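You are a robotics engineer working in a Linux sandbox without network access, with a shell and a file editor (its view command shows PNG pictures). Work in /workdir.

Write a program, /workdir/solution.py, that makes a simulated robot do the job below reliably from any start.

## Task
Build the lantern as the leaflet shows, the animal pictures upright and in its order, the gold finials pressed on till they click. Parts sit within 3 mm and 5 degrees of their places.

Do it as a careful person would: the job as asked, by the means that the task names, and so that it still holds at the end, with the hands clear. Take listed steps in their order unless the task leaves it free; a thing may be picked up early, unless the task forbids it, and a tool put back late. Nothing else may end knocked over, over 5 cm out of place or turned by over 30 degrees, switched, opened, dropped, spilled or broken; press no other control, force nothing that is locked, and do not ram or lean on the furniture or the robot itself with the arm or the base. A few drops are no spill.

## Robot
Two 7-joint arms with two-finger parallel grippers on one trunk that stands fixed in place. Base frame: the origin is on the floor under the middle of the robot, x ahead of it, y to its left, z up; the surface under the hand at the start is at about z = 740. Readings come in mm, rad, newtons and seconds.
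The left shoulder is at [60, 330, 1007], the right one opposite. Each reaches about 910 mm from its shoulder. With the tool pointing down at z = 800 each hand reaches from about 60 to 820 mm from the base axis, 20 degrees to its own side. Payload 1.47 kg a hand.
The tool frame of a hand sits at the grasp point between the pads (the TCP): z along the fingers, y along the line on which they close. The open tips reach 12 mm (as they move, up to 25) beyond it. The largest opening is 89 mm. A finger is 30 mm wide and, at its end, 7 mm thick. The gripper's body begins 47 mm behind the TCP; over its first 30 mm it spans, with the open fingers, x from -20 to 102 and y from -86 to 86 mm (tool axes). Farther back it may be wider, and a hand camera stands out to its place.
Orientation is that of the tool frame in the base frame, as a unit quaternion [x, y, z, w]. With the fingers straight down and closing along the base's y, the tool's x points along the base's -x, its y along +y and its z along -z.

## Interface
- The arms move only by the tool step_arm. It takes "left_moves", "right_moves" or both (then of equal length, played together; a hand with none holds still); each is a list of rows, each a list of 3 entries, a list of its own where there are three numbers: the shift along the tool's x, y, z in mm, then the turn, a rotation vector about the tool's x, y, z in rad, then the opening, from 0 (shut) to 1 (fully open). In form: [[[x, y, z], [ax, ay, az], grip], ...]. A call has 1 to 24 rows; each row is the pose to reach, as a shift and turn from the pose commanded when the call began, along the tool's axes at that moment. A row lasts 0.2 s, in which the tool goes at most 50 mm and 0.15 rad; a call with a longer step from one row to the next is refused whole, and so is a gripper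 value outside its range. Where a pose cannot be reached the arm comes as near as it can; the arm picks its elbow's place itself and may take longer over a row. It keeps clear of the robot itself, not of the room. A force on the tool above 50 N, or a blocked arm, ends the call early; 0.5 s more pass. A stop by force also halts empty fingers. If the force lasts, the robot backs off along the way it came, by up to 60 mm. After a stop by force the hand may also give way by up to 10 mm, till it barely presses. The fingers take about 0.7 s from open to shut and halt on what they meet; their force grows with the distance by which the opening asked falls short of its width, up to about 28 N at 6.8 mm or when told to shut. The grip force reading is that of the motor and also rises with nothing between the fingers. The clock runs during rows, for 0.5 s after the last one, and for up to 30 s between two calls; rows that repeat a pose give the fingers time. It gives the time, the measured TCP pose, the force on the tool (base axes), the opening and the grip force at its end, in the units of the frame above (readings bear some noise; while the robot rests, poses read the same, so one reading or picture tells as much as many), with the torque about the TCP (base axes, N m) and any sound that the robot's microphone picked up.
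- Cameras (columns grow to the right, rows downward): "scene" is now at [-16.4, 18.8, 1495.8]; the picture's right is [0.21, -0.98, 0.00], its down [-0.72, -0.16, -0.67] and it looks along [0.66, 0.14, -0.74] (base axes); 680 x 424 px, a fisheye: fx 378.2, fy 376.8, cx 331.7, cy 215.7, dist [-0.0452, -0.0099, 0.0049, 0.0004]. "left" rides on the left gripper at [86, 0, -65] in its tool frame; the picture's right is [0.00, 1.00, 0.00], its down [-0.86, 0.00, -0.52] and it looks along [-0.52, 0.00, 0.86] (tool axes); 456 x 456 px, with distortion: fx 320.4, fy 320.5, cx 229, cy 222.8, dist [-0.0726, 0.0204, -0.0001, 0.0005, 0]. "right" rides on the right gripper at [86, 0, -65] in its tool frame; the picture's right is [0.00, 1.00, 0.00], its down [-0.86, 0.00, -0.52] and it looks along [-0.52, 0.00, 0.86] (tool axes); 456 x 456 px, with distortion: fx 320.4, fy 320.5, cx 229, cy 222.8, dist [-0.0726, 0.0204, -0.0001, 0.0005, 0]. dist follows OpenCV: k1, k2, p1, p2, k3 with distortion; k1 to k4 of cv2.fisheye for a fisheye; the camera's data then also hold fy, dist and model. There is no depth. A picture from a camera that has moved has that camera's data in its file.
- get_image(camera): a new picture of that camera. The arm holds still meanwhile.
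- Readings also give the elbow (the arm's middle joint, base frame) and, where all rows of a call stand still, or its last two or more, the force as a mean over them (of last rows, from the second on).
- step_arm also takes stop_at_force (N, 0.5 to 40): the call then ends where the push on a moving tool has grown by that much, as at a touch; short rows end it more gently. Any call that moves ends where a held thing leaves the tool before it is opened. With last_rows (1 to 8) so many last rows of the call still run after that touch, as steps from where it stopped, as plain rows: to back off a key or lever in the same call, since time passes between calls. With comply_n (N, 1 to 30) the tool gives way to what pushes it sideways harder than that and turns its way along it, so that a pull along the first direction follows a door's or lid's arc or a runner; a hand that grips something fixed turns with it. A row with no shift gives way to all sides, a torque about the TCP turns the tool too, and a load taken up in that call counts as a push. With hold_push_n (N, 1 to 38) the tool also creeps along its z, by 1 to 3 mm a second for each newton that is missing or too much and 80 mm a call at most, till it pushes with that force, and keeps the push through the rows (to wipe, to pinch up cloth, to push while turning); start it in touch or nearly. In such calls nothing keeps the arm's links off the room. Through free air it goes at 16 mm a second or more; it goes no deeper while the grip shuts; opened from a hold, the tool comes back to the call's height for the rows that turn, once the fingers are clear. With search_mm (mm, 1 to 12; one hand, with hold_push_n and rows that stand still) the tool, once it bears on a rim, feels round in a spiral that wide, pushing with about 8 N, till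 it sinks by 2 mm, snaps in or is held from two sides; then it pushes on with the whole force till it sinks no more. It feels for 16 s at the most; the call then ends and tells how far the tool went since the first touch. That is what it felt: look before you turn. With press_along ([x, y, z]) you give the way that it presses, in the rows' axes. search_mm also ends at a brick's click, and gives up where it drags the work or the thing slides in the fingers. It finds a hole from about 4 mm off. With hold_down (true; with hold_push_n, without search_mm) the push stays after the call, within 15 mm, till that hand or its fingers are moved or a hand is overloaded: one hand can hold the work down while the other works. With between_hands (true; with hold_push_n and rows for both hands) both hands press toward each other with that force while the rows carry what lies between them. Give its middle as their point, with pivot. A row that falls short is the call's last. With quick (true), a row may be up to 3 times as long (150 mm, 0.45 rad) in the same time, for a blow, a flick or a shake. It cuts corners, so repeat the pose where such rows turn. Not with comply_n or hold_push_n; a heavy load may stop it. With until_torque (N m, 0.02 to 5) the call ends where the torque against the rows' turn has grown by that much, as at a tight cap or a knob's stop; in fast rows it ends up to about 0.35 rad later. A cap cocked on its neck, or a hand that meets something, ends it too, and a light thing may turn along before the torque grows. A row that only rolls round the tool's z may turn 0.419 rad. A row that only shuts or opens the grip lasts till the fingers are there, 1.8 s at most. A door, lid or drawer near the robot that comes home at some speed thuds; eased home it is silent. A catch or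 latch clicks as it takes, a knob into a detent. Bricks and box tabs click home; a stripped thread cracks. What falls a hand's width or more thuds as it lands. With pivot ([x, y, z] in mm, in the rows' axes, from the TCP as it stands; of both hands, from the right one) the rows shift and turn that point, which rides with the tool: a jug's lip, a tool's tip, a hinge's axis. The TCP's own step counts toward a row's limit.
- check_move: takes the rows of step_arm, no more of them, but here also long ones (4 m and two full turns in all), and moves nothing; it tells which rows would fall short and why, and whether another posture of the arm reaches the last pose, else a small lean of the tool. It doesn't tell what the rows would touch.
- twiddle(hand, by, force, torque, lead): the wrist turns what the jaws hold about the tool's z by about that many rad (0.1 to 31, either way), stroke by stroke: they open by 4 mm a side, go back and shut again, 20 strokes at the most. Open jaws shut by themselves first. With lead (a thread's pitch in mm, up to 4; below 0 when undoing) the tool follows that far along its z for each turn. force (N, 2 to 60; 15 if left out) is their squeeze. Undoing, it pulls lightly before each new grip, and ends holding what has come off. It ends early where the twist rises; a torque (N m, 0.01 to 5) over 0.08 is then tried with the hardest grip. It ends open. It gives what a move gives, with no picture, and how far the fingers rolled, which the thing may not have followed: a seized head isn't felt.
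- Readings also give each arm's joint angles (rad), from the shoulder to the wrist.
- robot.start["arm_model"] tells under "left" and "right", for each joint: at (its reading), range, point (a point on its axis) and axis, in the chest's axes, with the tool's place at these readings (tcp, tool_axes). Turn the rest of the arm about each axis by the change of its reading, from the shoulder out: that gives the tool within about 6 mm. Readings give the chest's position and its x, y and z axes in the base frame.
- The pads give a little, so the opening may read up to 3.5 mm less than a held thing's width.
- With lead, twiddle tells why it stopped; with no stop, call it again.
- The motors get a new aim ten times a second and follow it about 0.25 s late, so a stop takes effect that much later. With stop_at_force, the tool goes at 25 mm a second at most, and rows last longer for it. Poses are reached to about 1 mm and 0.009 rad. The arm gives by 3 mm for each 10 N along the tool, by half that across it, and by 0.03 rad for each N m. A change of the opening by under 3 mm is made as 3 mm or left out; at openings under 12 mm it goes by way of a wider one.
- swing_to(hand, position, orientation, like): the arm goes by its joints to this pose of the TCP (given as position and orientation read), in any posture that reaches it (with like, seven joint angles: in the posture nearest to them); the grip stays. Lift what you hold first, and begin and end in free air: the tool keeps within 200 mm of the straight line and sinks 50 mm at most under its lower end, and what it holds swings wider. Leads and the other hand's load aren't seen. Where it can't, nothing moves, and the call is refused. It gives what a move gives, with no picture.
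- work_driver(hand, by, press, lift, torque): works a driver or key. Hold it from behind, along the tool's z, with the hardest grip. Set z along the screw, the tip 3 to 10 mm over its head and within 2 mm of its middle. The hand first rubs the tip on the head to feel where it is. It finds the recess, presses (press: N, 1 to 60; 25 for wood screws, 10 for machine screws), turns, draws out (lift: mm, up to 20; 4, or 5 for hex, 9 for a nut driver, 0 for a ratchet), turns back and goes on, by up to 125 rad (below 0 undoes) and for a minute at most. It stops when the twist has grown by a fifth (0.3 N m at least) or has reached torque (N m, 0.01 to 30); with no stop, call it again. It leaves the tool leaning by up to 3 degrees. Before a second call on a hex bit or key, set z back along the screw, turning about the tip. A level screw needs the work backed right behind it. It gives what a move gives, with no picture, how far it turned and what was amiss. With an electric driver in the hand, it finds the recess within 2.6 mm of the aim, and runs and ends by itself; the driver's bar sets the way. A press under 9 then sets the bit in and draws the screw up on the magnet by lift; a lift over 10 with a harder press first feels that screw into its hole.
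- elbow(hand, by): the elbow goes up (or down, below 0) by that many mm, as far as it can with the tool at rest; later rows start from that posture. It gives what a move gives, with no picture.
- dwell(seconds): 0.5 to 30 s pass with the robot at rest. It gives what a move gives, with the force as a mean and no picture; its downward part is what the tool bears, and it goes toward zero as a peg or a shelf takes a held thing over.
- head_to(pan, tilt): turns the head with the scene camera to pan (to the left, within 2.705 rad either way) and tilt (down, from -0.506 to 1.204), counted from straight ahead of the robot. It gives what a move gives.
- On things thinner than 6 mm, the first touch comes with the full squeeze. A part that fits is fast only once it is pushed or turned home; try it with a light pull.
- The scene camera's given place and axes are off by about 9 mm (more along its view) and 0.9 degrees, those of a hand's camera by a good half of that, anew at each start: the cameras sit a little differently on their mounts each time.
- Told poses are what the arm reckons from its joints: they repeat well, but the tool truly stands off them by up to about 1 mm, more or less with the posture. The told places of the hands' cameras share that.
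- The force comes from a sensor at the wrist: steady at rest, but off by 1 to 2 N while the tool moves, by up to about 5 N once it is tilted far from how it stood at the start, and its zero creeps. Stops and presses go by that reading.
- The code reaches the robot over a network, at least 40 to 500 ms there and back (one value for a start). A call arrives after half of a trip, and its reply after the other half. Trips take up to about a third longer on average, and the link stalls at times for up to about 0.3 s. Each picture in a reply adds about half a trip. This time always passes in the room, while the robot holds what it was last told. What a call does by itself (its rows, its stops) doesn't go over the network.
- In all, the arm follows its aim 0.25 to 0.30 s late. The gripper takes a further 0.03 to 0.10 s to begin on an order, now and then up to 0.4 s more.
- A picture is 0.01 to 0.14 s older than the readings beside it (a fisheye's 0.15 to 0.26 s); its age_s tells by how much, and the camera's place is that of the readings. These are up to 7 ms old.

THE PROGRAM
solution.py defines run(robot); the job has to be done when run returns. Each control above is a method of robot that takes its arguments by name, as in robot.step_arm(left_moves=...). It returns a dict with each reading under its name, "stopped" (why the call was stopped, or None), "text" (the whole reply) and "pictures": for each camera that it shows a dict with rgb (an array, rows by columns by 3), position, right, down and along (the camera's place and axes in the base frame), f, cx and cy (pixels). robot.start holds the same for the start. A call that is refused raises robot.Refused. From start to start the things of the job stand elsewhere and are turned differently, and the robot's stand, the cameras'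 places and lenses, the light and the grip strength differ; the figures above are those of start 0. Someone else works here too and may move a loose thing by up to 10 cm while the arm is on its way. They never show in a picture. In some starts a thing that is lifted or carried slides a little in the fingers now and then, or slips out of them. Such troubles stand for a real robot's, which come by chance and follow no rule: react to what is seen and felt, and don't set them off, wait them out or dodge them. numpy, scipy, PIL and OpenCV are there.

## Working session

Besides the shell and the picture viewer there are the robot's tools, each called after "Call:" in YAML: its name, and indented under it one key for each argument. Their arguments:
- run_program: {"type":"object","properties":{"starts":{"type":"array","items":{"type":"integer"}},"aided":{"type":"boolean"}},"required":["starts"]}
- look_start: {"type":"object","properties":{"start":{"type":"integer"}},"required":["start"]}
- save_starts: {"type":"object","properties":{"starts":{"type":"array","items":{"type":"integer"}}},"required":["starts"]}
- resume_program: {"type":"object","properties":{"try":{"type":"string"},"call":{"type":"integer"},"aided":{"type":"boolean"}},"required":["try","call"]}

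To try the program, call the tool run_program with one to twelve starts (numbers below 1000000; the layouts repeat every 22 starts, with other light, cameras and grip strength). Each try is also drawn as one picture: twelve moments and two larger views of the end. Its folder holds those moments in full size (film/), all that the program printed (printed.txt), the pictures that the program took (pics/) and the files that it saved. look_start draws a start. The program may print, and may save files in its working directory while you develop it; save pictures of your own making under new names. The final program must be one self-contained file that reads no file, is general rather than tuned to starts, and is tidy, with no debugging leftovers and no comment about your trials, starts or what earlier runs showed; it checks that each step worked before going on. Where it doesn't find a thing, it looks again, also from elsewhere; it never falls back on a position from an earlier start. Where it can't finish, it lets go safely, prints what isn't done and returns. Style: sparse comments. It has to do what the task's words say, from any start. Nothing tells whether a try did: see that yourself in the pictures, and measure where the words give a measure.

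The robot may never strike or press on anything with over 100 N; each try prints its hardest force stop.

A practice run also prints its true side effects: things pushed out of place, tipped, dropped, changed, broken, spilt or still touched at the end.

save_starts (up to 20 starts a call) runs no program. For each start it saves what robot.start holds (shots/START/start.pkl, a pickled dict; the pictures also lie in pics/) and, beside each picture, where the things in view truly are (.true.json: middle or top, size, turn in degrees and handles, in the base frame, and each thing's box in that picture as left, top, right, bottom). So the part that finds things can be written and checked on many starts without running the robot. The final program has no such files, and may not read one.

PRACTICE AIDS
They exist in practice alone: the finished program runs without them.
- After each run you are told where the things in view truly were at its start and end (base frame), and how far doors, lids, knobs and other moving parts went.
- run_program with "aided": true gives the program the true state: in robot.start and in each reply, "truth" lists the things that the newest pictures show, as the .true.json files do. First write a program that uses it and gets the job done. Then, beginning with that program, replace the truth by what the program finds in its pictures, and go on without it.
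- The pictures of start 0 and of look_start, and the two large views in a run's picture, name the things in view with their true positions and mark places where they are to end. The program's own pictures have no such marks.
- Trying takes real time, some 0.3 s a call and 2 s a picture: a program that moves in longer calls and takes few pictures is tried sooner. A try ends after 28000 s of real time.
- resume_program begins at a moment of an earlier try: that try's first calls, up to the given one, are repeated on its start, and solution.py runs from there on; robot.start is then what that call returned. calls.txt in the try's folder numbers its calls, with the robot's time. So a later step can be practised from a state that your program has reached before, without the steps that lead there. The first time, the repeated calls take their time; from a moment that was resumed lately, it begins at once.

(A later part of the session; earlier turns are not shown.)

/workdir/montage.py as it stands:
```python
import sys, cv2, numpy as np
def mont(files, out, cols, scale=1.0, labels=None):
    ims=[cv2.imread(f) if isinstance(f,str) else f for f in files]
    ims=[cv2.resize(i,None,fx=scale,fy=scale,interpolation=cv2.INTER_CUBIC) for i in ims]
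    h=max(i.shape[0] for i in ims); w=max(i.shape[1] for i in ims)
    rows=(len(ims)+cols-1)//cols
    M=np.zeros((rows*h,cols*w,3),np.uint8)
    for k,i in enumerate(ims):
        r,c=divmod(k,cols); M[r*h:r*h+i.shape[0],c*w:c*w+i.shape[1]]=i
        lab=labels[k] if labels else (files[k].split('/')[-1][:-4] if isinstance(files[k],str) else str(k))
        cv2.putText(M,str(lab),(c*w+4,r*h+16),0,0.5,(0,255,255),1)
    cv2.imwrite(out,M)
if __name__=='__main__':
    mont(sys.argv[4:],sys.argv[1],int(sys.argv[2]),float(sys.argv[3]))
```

View /workdir/pics/m1.png

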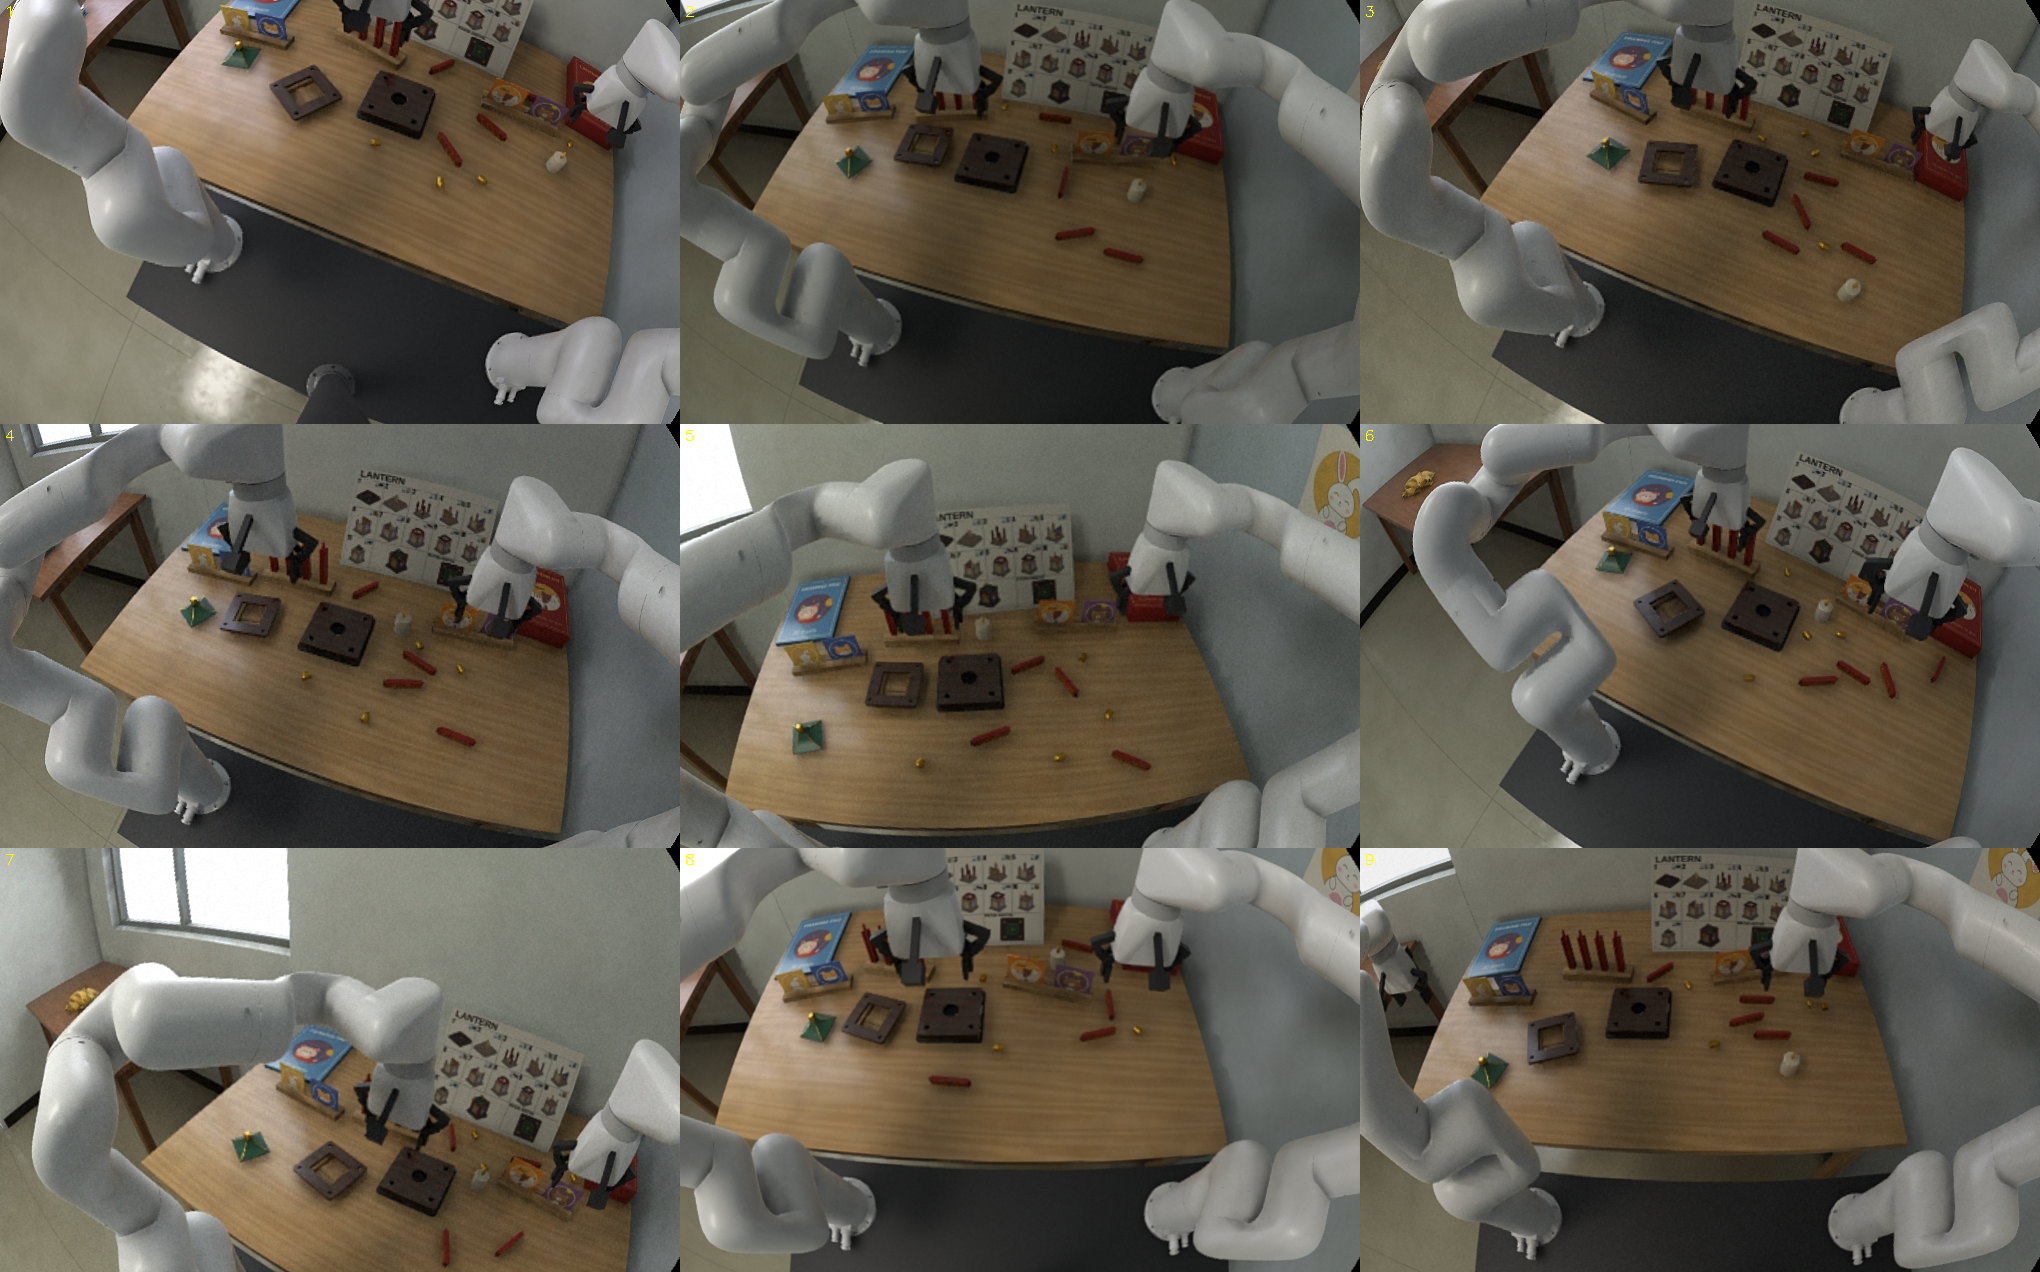

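View /workdir/pics/m2.png

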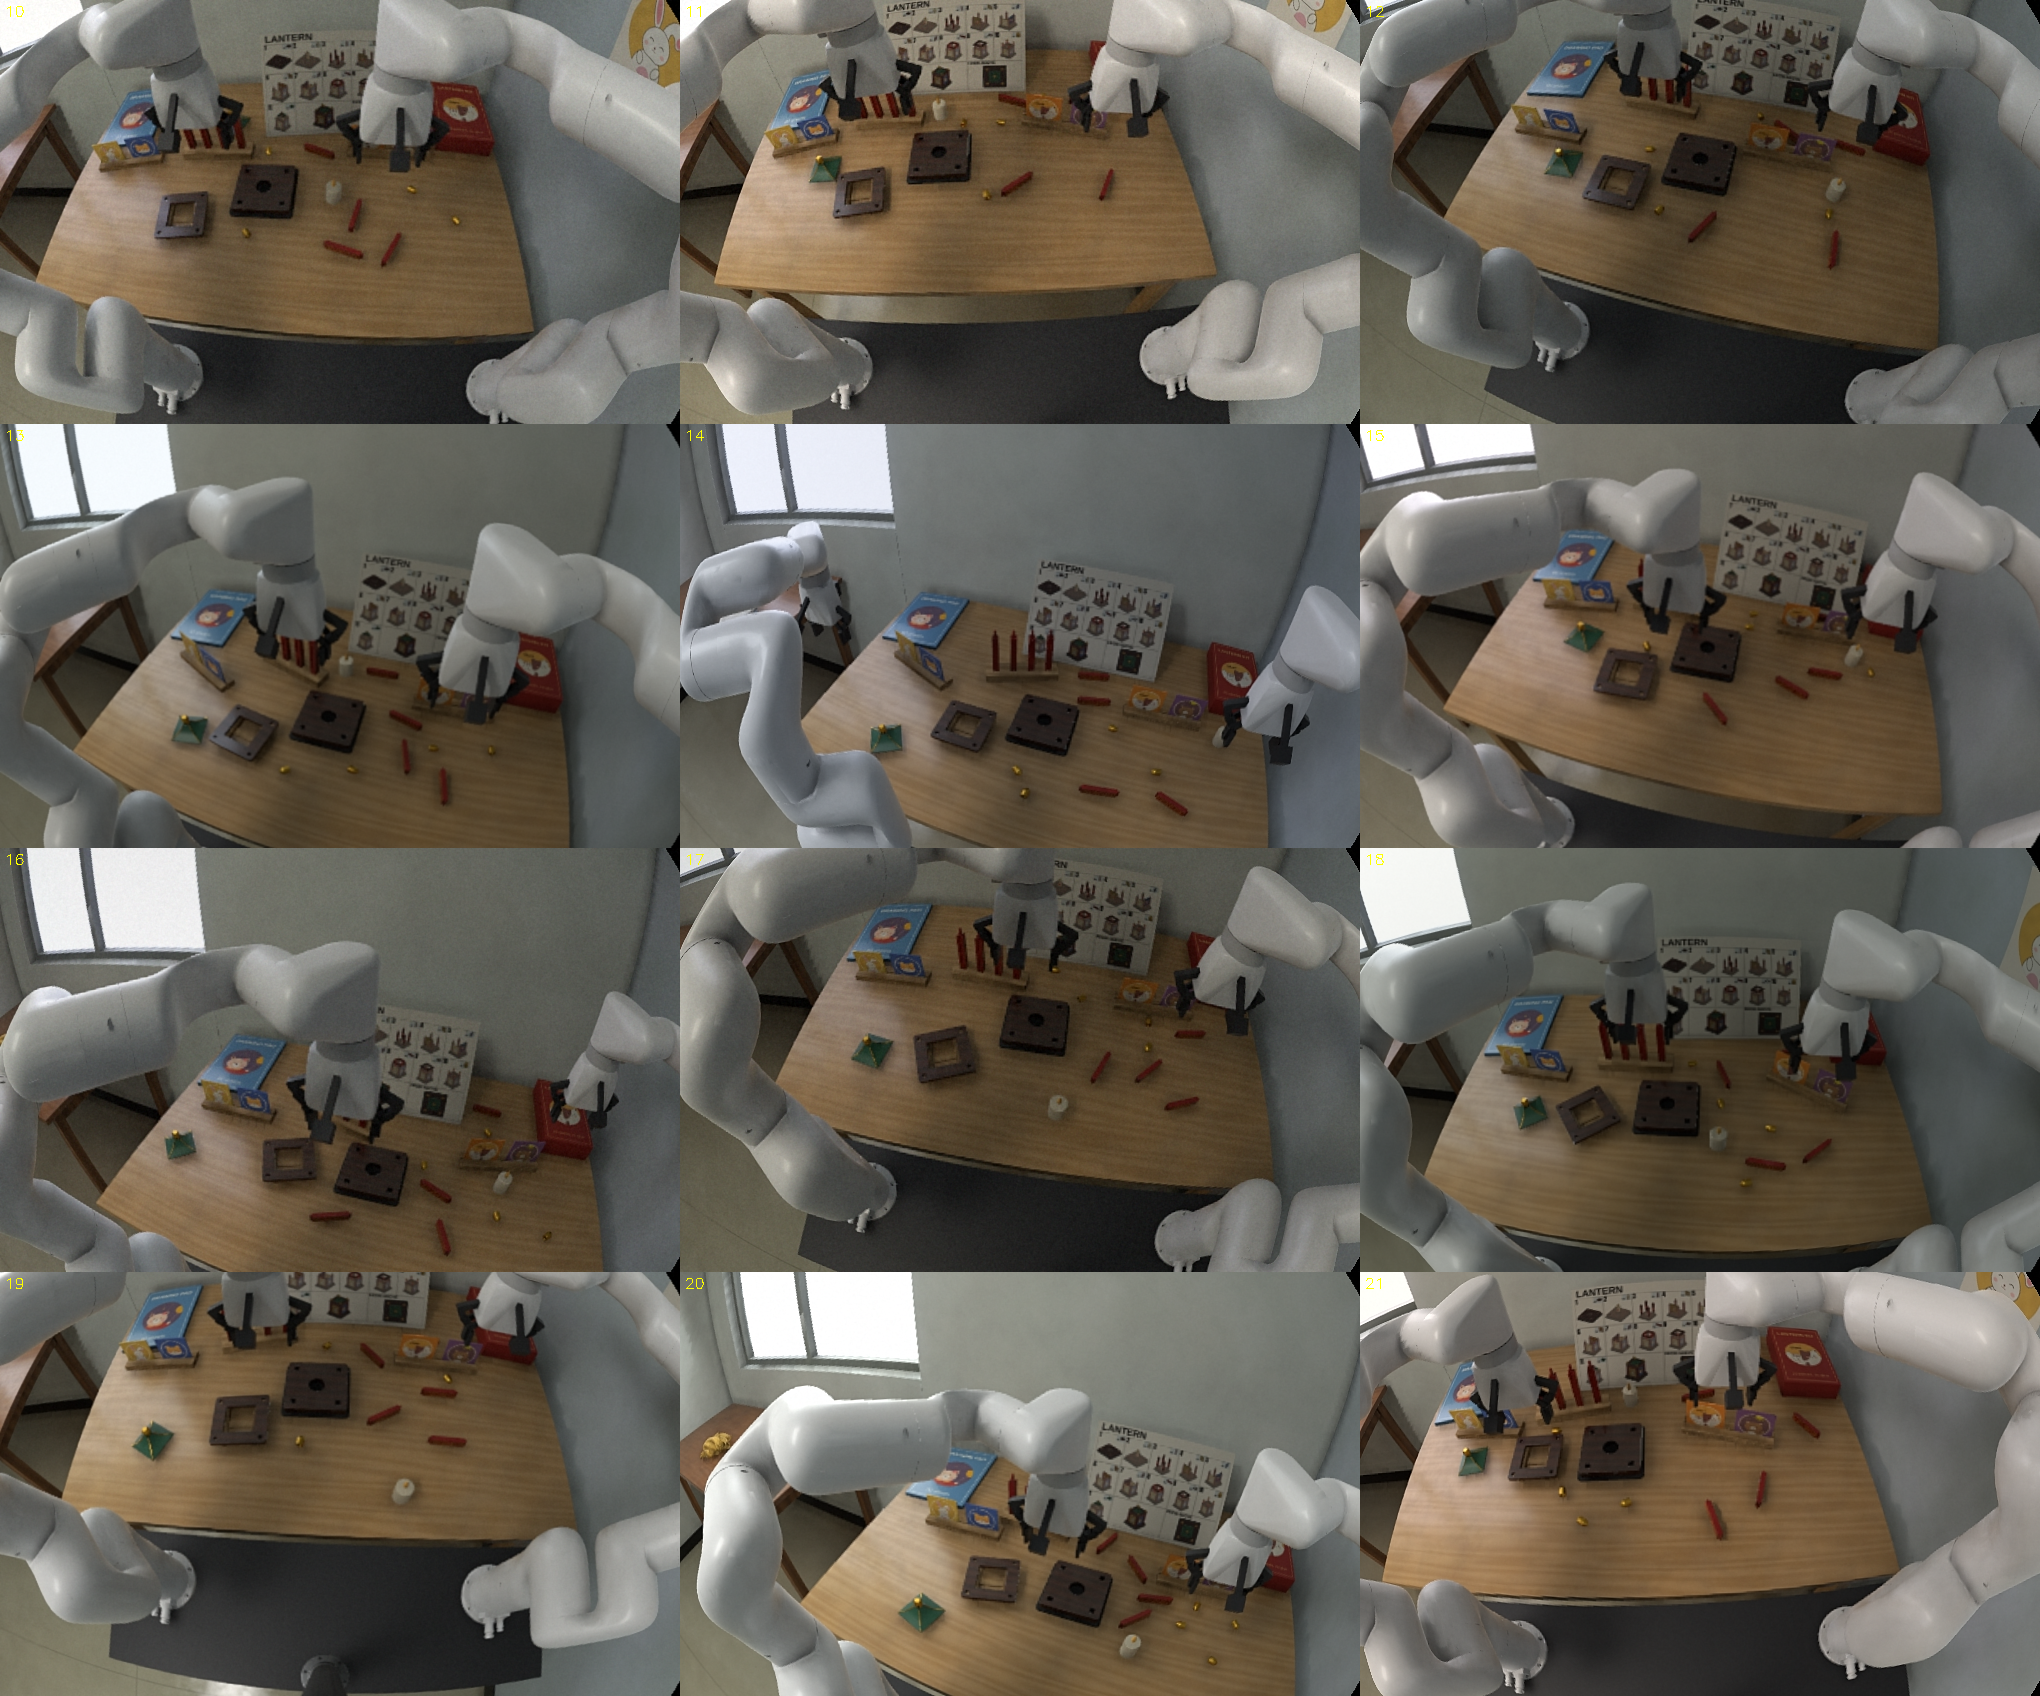

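```bash
cd /workdir; python3 -c "
import json,pickle
for s in range(22):
    T={}
    for c in ['scene','left','right']:
        for t in json.load(open(f'shots/{s}/pics/000_{c}.true.json'))['things']:
            T[(t['name'],tuple(t['centre']))]=t
    d=pickle.load(open(f'shots/{s}/start.pkl','rb'))
    print('==',s,d['left_position'],d['right_position'],d['left_joint angles'],d['right_joint angles'], d['chest position'])
    names=sorted(set(k[0] for k in T))
    print('   '+' | '.join(n.replace('grooved ','').replace(' pane','').replace('electric ','')+': '+' '.join('(%d,%d,%d,y%d%s)'%(*t['centre'],t['yaw'],(',t%d'%t['tilt']) if t['tilt'] else '') for k,t in T.items() if k[0]==n) for n in names))
"
```

```text
== 0 [398.8, 234.7, 1094.3] [456.0, -80.1, 1033.6] [1.054, -0.532, -0.574, 2.077, -0.279, 1.525, -2.583] [0.469, -0.037, 0.091, 1.892, 0.003, 1.286, -2.581] [-0.0, -0.2, 1007.0]
   bear: (599,-165,794,y-93,t2) | cat: (605,-45,794,y-93,t2) | dog: (648,567,794,y-79,t2) | candle: (666,199,778,y113) | fret rail: (475,-93,751,y3) (477,-202,751,y171) (617,-308,751,y125) (493,-8,751,y175) | gold finial: (413,271,749,y-57,t90) | post: (693,441,828,y-85) (698,391,828,y-85) (702,341,828,y-85) (707,292,828,y-85) | lantern roof: (396,673,770,y4) | rabbit: (625,685,794,y-79,t2) | top frame: (483,436,761,y-99)
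== 1 [438.4, 151.5, 1045.9] [495.1, -297.2, 987.2] [0.702, -0.215, -0.236, 2.035, -0.049, 1.314, -2.656] [1.429, -0.403, -1.201, 2.1, -0.403, 1.223, -2.737] [-0.0, 0.0, 1006.8]
   bear: (675,-272,794,y-86,t2) | cat: (667,-152,794,y-86,t2) | dog: (634,493,794,y-93,t2) | candle: (552,-326,778,y57) | fret rail: (464,-51,751,y-131) (580,-138,751,y-113) (751,-229,751,y-83) (722,29,751,y145) | gold finial: (369,-54,749,y16,t90) | post: (727,304,828,y-105) (714,256,828,y-105) (700,208,828,y-105) (687,160,828,y-105) | lantern roof: (542,543,770,y-174) | rabbit: (640,612,794,y-93,t2) | top frame: (475,315,761,y-125)
== 2 [407.3, 219.3, 1062.2] [447.3, -118.9, 1022.4] [1.457, -0.675, -0.831, 2.122, -0.482, 1.518, -2.367] [0.724, -0.127, -0.213, 2.018, -0.028, 1.248, -2.62] [-0.0, 0.2, 1007.0]
   bear: (652,-164,794,y-78,t2) | cat: (628,-46,794,y-78,t2) | dog: (649,597,794,y-77,t2) | candle: (532,-170,778,y-104) | fret rail: (383,-38,751,y113) (353,-155,751,y-93) (520,14,751,y178) (737,72,751,y-86) | gold finial: (748,-111,749,y-165,t90) (622,55,749,y2,t90) | post: (687,392,828,y-76) (699,343,828,y-76) (711,295,828,y-76) | lantern roof: (457,577,770,y60) | rabbit: (621,714,794,y-77,t2) | top frame: (548,392,761,y-87)
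== 3 [422.1, 189.4, 1052.6] [598.4, -281.2, 992.0] [0.677, -0.319, -0.262, 2.107, -0.084, 1.346, -2.695] [-0.976, 0.702, 1.452, 1.649, -0.703, 1.433, -2.587] [0.1, -0.1, 1007.1]
   bear: (731,-286,794,y-86,t2) | cat: (724,-166,794,y-86,t2) | dog: (624,469,794,y-103,t2) | candle: (311,-202,778,y-8) | fret rail: (374,-22,751,y80) (418,-210,751,y-98) (473,-47,751,y38) (588,-76,751,y-84) | gold finial: (661,109,749,y-121,t90) | post: (698,324,828,y-90) (697,274,828,y-90) (697,224,828,y-90) (697,174,828,y-90) | lantern roof: (457,465,770,y166) | rabbit: (651,586,794,y-103,t2) | top frame: (477,298,761,y-75)
== 4 [375.2, 271.0, 1081.7] [451.6, -102.8, 1013.2] [1.131, -0.726, -0.635, 2.182, -0.403, 1.581, -2.517] [0.449, -0.08, 0.075, 1.997, 0.007, 1.227, -2.618] [-0.1, 0.2, 1007.0]
   bear: (669,-202,794,y-85,t2) | cat: (658,-83,794,y-85,t2) | dog: (643,550,794,y-90,t2) | candle: (613,51,778,y92) | fret rail: (711,176,751,y-35) (352,-140,751,y83) (448,8,751,y107) (518,-16,751,y-110) | gold finial: (535,-124,749,y42,t90) | post: (685,442,828,y-90) (685,392,828,y-90) (686,342,828,y-90) (686,292,828,y-90) | lantern roof: (479,588,770,y60) | rabbit: (643,670,794,y-90,t2) | top frame: (513,432,761,y-82)
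== 5 [452.6, 96.8, 1044.7] [472.8, -295.5, 1039.0] [0.483, -0.079, 0.051, 1.904, 0.005, 1.314, -2.609] [1.161, -0.394, -0.913, 2.054, -0.318, 1.347, -2.782] [-0.0, -0.1, 1007.0]
   bear: (710,-305,794,y-94,t2) | cat: (718,-185,794,y-94,t2) | dog: (630,386,794,y-83,t2) | candle: (701,12,778,y86) | fret rail: (292,-293,751,y-124) (581,-96,751,y-69) (386,7,751,y109) (520,-183,751,y-154) | gold finial: (326,163,749,y-36,t90) | post: (705,256,828,y-93) (703,206,828,y-93) (700,156,828,y-93) (698,106,828,y-93) | lantern roof: (389,457,770,y-167) | rabbit: (615,505,794,y-83,t2) | top frame: (535,236,761,y-94)
== 6 [491.5, 257.4, 996.9] [379.9, -95.9, 1088.4] [-1.4, 0.717, 1.894, 2.046, -0.684, 1.41, -2.423] [0.785, -0.278, -0.129, 1.977, -0.037, 1.44, -2.475] [-0.0, -0.0, 1007.1]
   bear: (688,-186,794,y-97,t2) | cat: (703,-67,794,y-97,t2) | dog: (621,517,794,y-88,t2) | candle: (616,11,778,y173) | fret rail: (614,-350,751,y-16) (487,-113,751,y-100) (427,-38,751,y-61) (510,-205,751,y-147) | gold finial: (538,29,749,y-121,t90) | post: (687,397,828,y-95) (683,347,828,y-95) (678,298,828,y-95) (673,248,828,y-95) | lantern roof: (526,591,770,y-76) | rabbit: (618,637,794,y-88,t2) | top frame: (445,361,761,y-117)
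== 7 [421.3, 192.1, 1020.0] [435.8, -157.3, 1038.9] [0.672, -0.323, -0.269, 2.203, -0.089, 1.25, -2.698] [1.449, -0.37, -0.869, 2.058, -0.29, 1.339, -2.457] [-0.1, 0.0, 1007.0]
   bear: (618,-219,794,y-99,t2) | cat: (638,-101,794,y-99,t2) | dog: (644,487,794,y-96,t2) | candle: (598,5,778,y122) | fret rail: (393,16,751,y24) (727,-108,751,y-82) (719,120,751,y-157) (462,-126,751,y-30) | gold finial: (758,58,749,y45,t90) | post: (671,368,828,y-87) (674,318,828,y-87) (677,268,828,y-87) (680,218,828,y-87) | lantern roof: (411,573,770,y148) | rabbit: (656,607,794,y-96,t2) | top frame: (454,351,761,y-104)
== 8 [372.6, 119.2, 1075.0] [416.2, -202.2, 1030.3] [1.063, -0.377, -0.384, 2.075, -0.14, 1.421, -2.417] [1.091, -0.433, -0.625, 2.192, -0.257, 1.316, -2.564] [-0.0, 0.1, 1007.0]
   bear: (617,-147,794,y-104,t2) | cat: (647,-31,794,y-104,t2) | dog: (654,510,794,y-81,t2) | candle: (726,-118,778,y12) | fret rail: (802,-184,751,y72) (581,-246,751,y179) (354,135,751,y-94) (487,-204,751,y106) | gold finial: (501,-310,749,y44,t90) | post: (726,393,828,y-105) (713,345,828,y-105) (700,296,828,y-105) (687,248,828,y-105) | lantern roof: (507,515,770,y167) | rabbit: (636,629,794,y-81,t2) | top frame: (526,350,761,y-108)
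== 9 [452.8, 665.0, 991.4] [433.3, -161.7, 1024.5] [-0.649, 0.14, -0.061, 1.801, 0.009, 1.199, 2.429] [1.447, -0.391, -0.88, 2.108, -0.309, 1.304, -2.449] [0.1, -0.2, 1007.0]
   bear: (762,-205,794,y-75,t2) | cat: (731,-89,794,y-75,t2) | dog: (654,521,794,y-93,t2) | candle: (430,-212,778,y-99) | fret rail: (571,-122,751,y-71) (641,-155,751,y-89) (739,107,751,y-46) (524,-182,751,y92) | gold finial: (633,-342,749,y-173,t90) | post: (751,362,828,y-97) (745,313,828,y-97) (740,263,828,y-97) (734,214,828,y-97) | lantern roof: (408,530,770,y66) | rabbit: (660,641,794,y-93,t2) | top frame: (501,365,761,y-75)
== 10 [392.7, 244.2, 1072.4] [385.7, -68.1, 1054.0] [1.353, -0.726, -0.757, 2.147, -0.475, 1.567, -2.403] [0.654, -0.208, 0.021, 2.012, 0.003, 1.339, -2.468] [0.0, -0.1, 1007.0]
   bear: (698,-180,794,y-90,t2) | cat: (697,-60,794,y-90,t2) | dog: (652,589,794,y-81,t2) | candle: (529,25,778,y-8) | fret rail: (378,-4,751,y72) (385,-113,751,y-27) (683,71,751,y68) (475,-29,751,y166) | gold finial: (562,-176,749,y58,t90) | post: (680,435,828,y-90) (680,385,828,y-90) (680,335,828,y-90) (680,285,828,y-90) | lantern roof: (797,344,770,y161) | rabbit: (634,707,794,y-81,t2) | top frame: (446,401,761,y-83)
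== 11 [422.0, 189.6, 1081.6] [416.5, -202.1, 1029.0] [0.668, -0.316, -0.25, 2.023, -0.079, 1.426, -2.7] [1.094, -0.433, -0.628, 2.196, -0.257, 1.312, -2.562] [0.1, -0.1, 1006.8]
   bear: (672,-238,794,y-105,t2) | cat: (704,-122,794,y-105,t2) | dog: (694,526,794,y-82,t2) | candle: (750,160,778,y81) | fret rail: (817,-236,751,y142) (483,-258,751,y-27) (789,-46,751,y66) (491,-42,751,y126) | gold finial: (711,93,749,y168,t90) | post: (750,387,828,y-95) (746,337,828,y-95) (742,287,828,y-95) (738,238,828,y-95) | lantern roof: (577,478,770,y89) | rabbit: (678,645,794,y-82,t2) | top frame: (483,347,761,y-84)
== 12 [461.0, 218.3, 1042.8] [445.6, -124.0, 1054.0] [1.25, -0.342, -0.843, 2.04, -0.26, 1.34, -2.646] [0.813, -0.15, -0.298, 1.948, -0.045, 1.339, -2.615] [0.1, -0.0, 1007.1]
   bear: (623,-121,794,y-89,t2) | cat: (622,-1,794,y-89,t2) | dog: (562,536,794,y-92,t2) | candle: (533,-188,778,y-28) | fret rail: (366,103,751,y-27) (700,-232,751,y82) (379,-196,751,y-2) (705,-54,751,y-125) | gold finial: (469,-179,749,y-6,t90) | post: (731,378,828,y-95) (727,328,828,y-95) (723,278,828,y-95) (719,228,828,y-95) | lantern roof: (464,496,770,y-87) | rabbit: (567,656,794,y-92,t2) | top frame: (433,329,761,y-92)
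== 13 [411.5, 211.7, 1094.3] [385.5, -69.0, 1076.9] [1.19, -0.487, -0.656, 2.025, -0.29, 1.517, -2.532] [0.646, -0.209, 0.026, 1.948, 0.005, 1.403, -2.471] [0.1, -0.1, 1007.0]
   bear: (663,-170,794,y-90,t2) | cat: (663,-50,794,y-90,t2) | dog: (588,555,794,y-114,t2) | candle: (726,206,778,y18) | fret rail: (482,-6,751,y16) (742,104,751,y-88) (420,-107,751,y11) (591,13,751,y-108) | gold finial: (369,254,749,y-49,t90) | post: (725,426,828,y-108) (710,378,828,y-108) (694,330,828,y-108) (679,283,828,y-108) | lantern roof: (396,533,770,y-165) | rabbit: (636,665,794,y-114,t2) | top frame: (434,387,761,y-99)
== 14 [462.1, 653.3, 1007.9] [390.6, -248.4, 1071.6] [-0.627, 0.133, -0.054, 1.763, 0.007, 1.246, 2.459] [0.881, -0.545, -0.48, 2.18, -0.243, 1.459, -2.651] [0.0, 0.0, 1007.0]
   bear: (713,-220,794,y-90,t2) | cat: (713,-100,794,y-90,t2) | dog: (651,502,794,y-111,t2) | candle: (664,-337,778,y-30) | fret rail: (709,40,751,y-79) (437,-207,751,y-116) (807,58,751,y101) (433,-28,751,y95) | gold finial: (522,-157,749,y-82,t90) | post: (727,334,828,y-69) (745,287,828,y-69) (763,240,828,y-69) (780,193,828,y-69) | lantern roof: (398,512,770,y-58) | rabbit: (693,614,794,y-111,t2) | top frame: (509,337,761,y-90)
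== 15 [440.7, 140.3, 1006.6] [415.6, -203.0, 1085.6] [0.7, -0.175, -0.222, 2.11, -0.042, 1.204, -2.646] [1.4, -0.545, -0.791, 2.025, -0.379, 1.522, -2.435] [-0.0, -0.1, 1006.9]
   bear: (729,-248,794,y-89,t2) | cat: (727,-128,794,y-89,t2) | dog: (691,439,794,y-83,t2) | candle: (649,-290,778,y-116) | fret rail: (787,-174,751,y-86) (523,-125,751,y-115) (426,50,751,y-135) (584,-211,751,y-90) | gold finial: (620,-346,749,y-161,t90) | post: (730,309,828,y-92) (729,259,828,y-92) (727,209,828,y-92) (726,159,828,y-92) | lantern roof: (563,433,770,y-103) | rabbit: (677,559,794,y-83,t2) | top frame: (469,276,761,y-87)
== 16 [367.8, 134.9, 1086.4] [557.7, -312.1, 1028.6] [0.834, -0.396, -0.215, 2.077, -0.082, 1.45, -2.496] [1.895, -0.618, -1.496, 1.752, -0.621, 1.466, -2.653] [-0.1, -0.0, 1007.0]
   bear: (660,-288,794,y-82,t2) | cat: (643,-169,794,y-82,t2) | dog: (647,467,794,y-87,t2) | candle: (571,-233,778,y98) | fret rail: (397,-97,751,y23) (522,-62,751,y-117) (389,162,751,y-69) (850,-191,751,y82) | gold finial: (439,-370,749,y133,t90) | post: (715,305,828,y-104) (703,257,828,y-104) (690,208,828,y-104) (678,160,828,y-104) | lantern roof: (459,620,770,y-48) | rabbit: (642,587,794,y-87,t2) | top frame: (512,310,761,y-67)
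== 17 [456.8, 76.7, 1041.7] [390.6, -247.9, 1053.3] [0.506, -0.03, 0.063, 1.861, 0.002, 1.311, -2.574] [1.299, -0.726, -0.75, 2.213, -0.471, 1.51, -2.423] [-0.0, 0.2, 1007.1]
   bear: (665,-321,794,y-88,t2) | cat: (662,-201,794,y-88,t2) | dog: (649,418,794,y-92,t2) | candle: (315,-26,778,y-156) | fret rail: (452,-237,751,y135) (376,-322,751,y110) (443,-117,751,y-24) (589,-364,751,y101) | gold finial: (608,-244,749,y168,t90) | post: (693,270,828,y-95) (688,220,828,y-95) (684,170,828,y-95) (679,120,828,y-95) | lantern roof: (396,437,770,y80) | rabbit: (652,538,794,y-92,t2) | top frame: (410,250,761,y-66)
== 18 [482.2, 127.0, 1044.3] [420.7, -192.5, 1043.1] [0.431, -0.038, 0.016, 1.862, 0.0, 1.318, -2.695] [1.429, -0.531, -0.848, 2.126, -0.396, 1.4, -2.416] [-0.0, 0.1, 1007.0]
   bear: (580,-317,794,y-120,t2) | cat: (641,-213,794,y-120,t2) | dog: (642,440,794,y-96,t2) | candle: (442,-25,778,y-115) | fret rail: (752,-252,751,y102) (385,-134,751,y79) (656,-39,751,y19) (419,-262,751,y126) | gold finial: (485,-152,749,y-101,t90) | post: (694,277,828,y-91) (693,227,828,y-91) (692,177,828,y-91) (692,127,828,y-91) | lantern roof: (499,465,770,y-57) | rabbit: (655,560,794,y-96,t2) | top frame: (500,298,761,y-53)
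== 19 [443.1, 133.1, 1019.4] [464.5, -274.0, 1032.6] [0.768, -0.164, -0.272, 2.059, -0.047, 1.241, -2.628] [1.553, -0.693, -1.075, 2.063, -0.6, 1.475, -2.48] [0.1, 0.1, 1007.0]
   bear: (663,-320,794,y-90,t2) | cat: (663,-200,794,y-90,t2) | dog: (647,443,794,y-92,t2) | candle: (273,-143,778,y108) | fret rail: (665,-86,751,y39) (411,-258,751,y-91) (554,-254,751,y-89) (471,-111,751,y121) | gold finial: (393,76,749,y168,t90) | post: (703,292,828,y-78) (713,243,828,y-78) (723,194,828,y-78) (733,145,828,y-78) | lantern roof: (387,442,770,y62) | rabbit: (652,563,794,y-92,t2) | top frame: (438,221,761,y-86)
== 20 [438.8, 147.0, 1019.2] [431.3, -167.5, 1009.1] [0.698, -0.197, -0.229, 2.096, -0.047, 1.239, -2.653] [1.443, -0.408, -0.892, 2.159, -0.33, 1.265, -2.443] [0.0, 0.1, 1006.8]
   bear: (663,-270,794,y-90,t2) | cat: (663,-150,794,y-90,t2) | dog: (654,408,794,y-86,t2) | candle: (420,-62,778,y97) | fret rail: (731,63,751,y-27) (509,-60,751,y-48) (665,-36,751,y-140) (582,-100,751,y99) | gold finial: (590,-216,749,y-15,t90) | post: (738,350,828,y-93) (736,300,828,y-93) (734,250,828,y-93) (731,200,828,y-93) | lantern roof: (340,424,770,y-105) | rabbit: (645,527,794,y-86,t2) | top frame: (497,308,761,y-74)
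== 21 [428.4, 267.2, 1009.3] [453.5, -91.3, 1002.2] [0.991, -0.473, -0.696, 2.258, -0.309, 1.271, -2.693] [0.445, -0.052, 0.098, 1.998, 0.005, 1.196, -2.601] [0.1, 0.0, 1007.1]
   bear: (569,-196,794,y-106,t2) | cat: (601,-81,794,y-106,t2) | dog: (643,469,794,y-97,t2) | candle: (715,111,778,y-142) | fret rail: (343,-80,751,y13) (720,-72,751,y105) (604,-350,751,y-145) (414,-193,751,y163) | gold finial: (622,304,749,y85,t90) | post: (685,346,828,y-82) (692,297,828,y-82) (698,247,828,y-82) (705,198,828,y-82) | lantern roof: (541,548,770,y-174) | rabbit: (656,588,794,y-97,t2) | top frame: (530,345,761,y-90)
```

Call:
look_start:
  start: 14

```text
time_s: 0.0
left_position: [462.1, 653.3, 1007.9]
left_orientation: [0.0, 1.0, 0.0, 0.0]
left_force: [0.0, 0.0, 0.0]
left_moment: [0.0, 0.0, 0.0]
left_finger_gap: 88.8
left_grasp_force: 0.1
left_joint angles: [-0.627, 0.133, -0.054, 1.763, 0.007, 1.246, 2.459]
left_elbow: [132.0, 385.9, 1290.2]
right_position: [390.6, -248.4, 1071.6]
right_orientation: [0.0, 1.0, 0.0, 0.0]
right_force: [0.0, 0.0, 0.0]
right_moment: [0.0, 0.0, 0.0]
right_finger_gap: 88.8
right_grasp_force: 0.0
right_joint angles: [0.881, -0.545, -0.48, 2.18, -0.243, 1.459, -2.651]
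right_elbow: [7.1, -431.8, 1281.9]
chest position: [0.0, 0.0, 1007.0]
chest axes: [[1.0, -0.0002, 0.0], [0.0002, 1.0, 0.0], [0.0, 0.0, 1.0]]
head pan, tilt: [0.349, 0.672]
pictures: runs/003_start14/pics/000_scene.png, runs/003_start14/pics/000_right.png, runs/003_start14/pics/000_left.png
```

View /workdir/runs/003_start14/pics/000_scene.png

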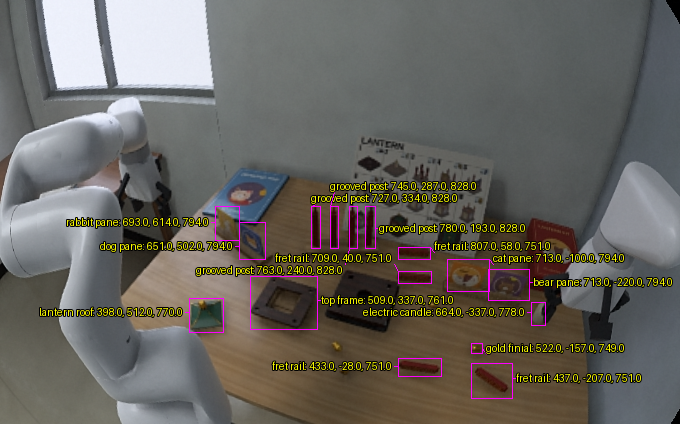

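```bash
cd /workdir; cat > lib0.py <<'E'
import numpy as np, cv2, pickle
from scipy.spatial.transform import Rotation as Rot
DOWN=np.array([[-1.,0,0],[0,1,0],[0,0,-1]])
def Rz(a): return Rot.from_rotvec([0,0,a]).as_matrix()
def Ry(a): return Rot.from_rotvec([0,a,0]).as_matrix()
def Rx(a): return Rot.from_rotvec([a,0,0]).as_matrix()
class Arm:
    def __init__(s,robot,name):
        s.r=robot; s.n=name; s.sync(robot.start); s.g=min(1,robot.start[name+'_finger_gap']/88.7)
    def sync(s,rep):
        s.p=np.array(rep[s.n+'_position'],float); s.R=Rot.from_quat(rep[s.n+'_orientation']).as_matrix(); s.rep=rep
    def go(s,p,R=None,g=None,step=45,astep=0.13,**kw):
        p=np.array(p,float); R=s.R if R is None else R; g=s.g if g is None else g
        rv=Rot.from_matrix(s.R.T@R).as_rotvec()
        n=max(1,int(np.ceil(max(np.linalg.norm(p-s.p)/step,np.linalg.norm(rv)/astep))))
        P=[(s.p+(p-s.p)*k/n, s.R@Rot.from_rotvec(rv*k/n).as_matrix()) for k in range(1,n+1)]
        for i in range(0,n,24):
            rows=[[list(s.R.T@(q-s.p)),list(Rot.from_matrix(s.R.T@Q).as_rotvec()),g] for q,Q in P[i:i+24]]
            rep=s.r.step_arm(**{s.n+'_moves':rows},**kw)
            s.p,s.R=P[min(i+23,n-1)]; s.g=g; s.rep=rep
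            if rep['stopped']:
                print('stopped',rep['stopped']); s.sync(rep); break
        return rep
    def look(s,target,dist,yaw,elev):
        # camera looks at target from dist, heading yaw, elev below the horizontal
        R=Rz(yaw)@Ry(-(np.radians(58.85)-elev))@DOWN
        a=R@np.array([-0.5175,0,0.8557])
        c=np.array(target)-dist*a
        return s.go(c-R@np.array([86,0,-65.]),R)
E
cat > mk.sh <<'E'
#!/bin/bash
cat "$@" > solution.py
E
chmod +x mk.sh
cat > cam.py <<'E'
import numpy as np, cv2, json
def load(f):
    d=json.load(open(f[:-4]+'.json')); d['rgb']=cv2.imread(f)[...,::-1].copy(); return d
def ray(c,uv):
    K=np.array([[c['f'],0,c['cx']],[0,c['fy'],c['cy']],[0,0,1]]); D=np.array(c['dist'],float)
    uv=np.array(uv,float).reshape(-1,1,2)
    n=(cv2.fisheye.undistortPoints(uv,K,D) if c['model']=='fisheye' else cv2.undistortPoints(uv,K,D)).reshape(-1,2)
    return n[:,:1]*np.array(c['right'])+n[:,1:]*np.array(c['down'])+np.array(c['along'])
def onz(c,uv,z):
    d=ray(c,uv); p=np.array(c['position']); return p+d*((z-p[2])/d[:,2:])
E
python3 -c "
from cam import *
c=load('shots/0/pics/000_right.png'); print(onz(c,[[212,335],[400,335]],740))
c=load('shots/0/pics/000_left.png'); print(onz(c,[[284,333],[100,333]],740)); print(onz(c,[[210,217]],770))
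c=load('shots/0/pics/000_scene.png'); print(onz(c,[[292,172],[430,186]],740))
"

```

```text
[[ 806.78305599 -110.32440644  740.        ]
 [ 812.66783037  212.62306398  740.        ]]
[[818.01060567 342.23397919 740.        ]
 [821.13731402 -21.21663055 740.        ]]
[[538.26386941 207.81967228 770.        ]]
[[805.42789485 323.00809138 740.        ]
 [835.96827559 -96.2051817  740.        ]]
```

```bash
cd /workdir; cat > e1.py <<'E'
def run(robot):
    L=Arm(robot,'left'); R=Arm(robot,'right')
    r=L.go([400,400,1094])
    print(r['text'], r.keys(), list(r['pictures']))
    R.go([450,-80,1060])
    for y in (-20,110):
        for z,x in ((980,900),(890,860),(800,830)):
            r=R.look([x,y,z],190,0,np.radians(22 if z>850 else 32))
            print(y,z,r['right_position'],R.p.round(1),list(r['pictures']))
            robot.get_image(camera='right')
    R.go([500,-100,1060],DOWN)
    for y in (240,):
        for z,x in ((980,900),(890,860),(800,830)):
            r=L.look([x,y,z],190 if z>950 else 260,0,np.radians(22 if z>950 else 40))
            print(y,z,r['left_position'],L.p.round(1),list(r['pictures']))
            robot.get_image(camera='left')
E
./mk.sh lib0.py e1.py
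```

```text
(no output)
```

Call:
run_program:
  starts: [0]
  aided: true

```text
start 0: the program ran to its end; ended at 24 s after 21 calls; force stops 0; side effects: none; picture: runs/004_start0/film.png
truly, at the start (base frame, mm): electric candle middle [666.0, 199.0, 778.0], turned 113.0 degrees; grooved post middle [693.0, 441.0, 828.0], turned -85.0 degrees; grooved post middle [698.0, 391.0, 828.0], turned -85.0 degrees; grooved post middle [702.0, 341.0, 828.0], turned -85.0 degrees; grooved post middle [707.0, 292.0, 828.0], turned -85.0 degrees; rabbit pane middle [625.0, 685.0, 794.0], turned -79.0 degrees; fret rail middle [475.0, -93.0, 751.0], turned 3.0 degrees; dog pane middle [648.0, 567.0, 794.0], turned -79.0 degrees; fret rail middle [477.0, -202.0, 751.0], turned 171.0 degrees; cat pane middle [605.0, -45.0, 794.0], turned -93.0 degrees; fret rail middle [617.0, -308.0, 751.0], turned 125.0 degrees; bear pane middle [599.0, -165.0, 794.0], turned -93.0 degrees; fret rail middle [493.0, -8.0, 751.0], turned 175.0 degrees; top frame middle [483.0, 436.0, 761.0], turned -99.0 degrees; lantern roof middle [396.0, 673.0, 770.0], turned 4.0 degrees; gold finial middle [413.0, 271.0, 749.0], turned -57.0 degrees
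truly, at the end (base frame, mm): electric candle middle [666.0, 199.0, 778.0], turned 113.0 degrees; grooved post middle [693.0, 441.0, 828.0], turned -85.0 degrees; grooved post middle [698.0, 391.0, 828.0], turned -85.0 degrees; grooved post middle [702.0, 341.0, 828.0], turned -85.0 degrees; grooved post middle [707.0, 292.0, 828.0], turned -85.0 degrees; rabbit pane middle [625.0, 685.0, 794.0], turned -79.0 degrees; fret rail middle [475.0, -93.0, 751.0], turned 3.0 degrees; dog pane middle [648.0, 567.0, 794.0], turned -79.0 degrees; fret rail middle [477.0, -202.0, 751.0], turned 171.0 degrees; cat pane middle [605.0, -45.0, 794.0], turned -93.0 degrees; fret rail middle [617.0, -308.0, 751.0], turned 125.0 degrees; bear pane middle [599.0, -165.0, 794.0], turned -93.0 degrees; fret rail middle [493.0, -8.0, 751.0], turned 175.0 degrees; top frame middle [483.0, 436.0, 761.0], turned -99.0 degrees; lantern roof middle [396.0, 673.0, 770.0], turned 4.0 degrees; gold finial middle [413.0, 271.0, 749.0], turned -57.0 degrees
time_s: 1.5
left_position: [399.6, 400.8, 1094.2]
left_orientation: [0.0, 1.0, -0.002, 0.0]
left_force: [0.2, 0.0, 0.2]
left_moment: [0.0, 0.03, -0.01]
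left_finger_gap: 88.7
left_grasp_force: 0.1
left_joint angles: [0.908, -0.698, -0.75, 2.072, -0.45, 1.614, -2.876]
left_elbow: [-10.0, 477.2, 1256.0]
right_position: [456.0, -80.1, 1033.7]
right_orientation: [0.0, 1.0, 0.0, 0.0]
right_force: [-0.2, 0.2, -0.1]
right_moment: [-0.04, -0.04, 0.0]
right_finger_gap: 88.7
right_grasp_force: 0.0
right_joint angles: [0.469, -0.037, 0.091, 1.892, 0.003, 1.286, -2.581]
right_elbow: [94.9, -307.1, 1301.9]
left joints allow a turn about the tool's z of: [1.047, -6.283]
chest position: [-0.0, -0.2, 1007.0]
chest axes: [[1.0, 0.0001, 0.0], [-0.0001, 1.0, 0.0], [0.0, 0.0, 1.0]]
head pan, tilt: [0.216, 0.833] dict_keys(['stopped', 'text', 'time_s', 'left_position', 'left_orientation', 'left_force', 'left_moment', 'left_finger_gap', 'left_grasp_force', 'left_joint angles', 'left_elbow', 'right_position', 'right_orientation', 'right_force', 'right_moment', 'right_finger_gap', 'right_grasp_force', 'right_joint angles', 'right_elbow', "left joints allow a turn about the tool's z of", 'chest position', 'chest axes', 'head pan, tilt', 'truth', 'pictures']) []
-20 980 [807.0, -24.4, 1050.5] [ 831.6  -20.  1050.7] []
-20 890 [762.6, -24.2, 963.1] [791.6 -20.  960.7] []
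-20 800 [743.7, -24.6, 884.4] [774.9 -20.  881.5] []
110 980 [775.3, 44.0, 970.7] [ 831.6  110.  1050.7] []
110 890 [724.4, 44.4, 886.9] [791.6 110.  960.7] []
110 800 [699.0, 44.3, 810.4] [774.9 110.  881.5] []
240 980 [831.3, 239.3, 1051.7] [ 831.6  240.  1050.7] []
240 890 [762.4, 239.9, 1024.3] [ 763.2  240.  1023.3] []
240 800 [733.0, 240.1, 933.9] [733.2 240.  933.3] []
```

```bash
cd /workdir; ls runs/004_start0 runs/004_start0/pics; cat runs/004_start0/calls.txt | cut -c1-300; python3 -c "
from montage import *
import glob
fs=sorted(f for f in glob.glob('runs/004_start0/pics/*.png') if '000_' not in f)
mont([cv2.imread(f)[::-1,::-1].copy() for f in fs],'pics/m1.png',3,1.4,[f[-13:] for f in fs])
"
```

```text
runs/004_start0:
calls.txt
film
film.png
pics
printed.txt
solution.py

runs/004_start0/pics:
000_left.json
000_left.png
000_right.json
000_right.png
000_scene.json
000_scene.png
005_right.json
005_right.png
007_right.json
007_right.png
009_right.json
009_right.png
012_right.json
012_right.png
014_right.json
014_right.png
016_right.json
016_right.png
020_left.json
020_left.png
022_left.json
022_left.png
025_left.json
025_left.png
1 1.5 s step_arm
2 2.5 s step_arm
3 5.2 s step_arm
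4 5.3 s get_image
5 7.3 s step_arm
6 7.5 s get_image
7 8.8 s step_arm
8 8.9 s get_image
9 10.7 s step_arm
10 10.9 s get_image
11 12.7 s step_arm
12 12.9 s get_image
13 14.1 s step_arm
14 14.3 s get_image
15 17.0 s step_arm
16 20.2 s step_arm
17 20.4 s get_image
18 21.9 s step_arm
19 22.1 s get_image
20 23.5 s step_arm
21 23.7 s get_image
```

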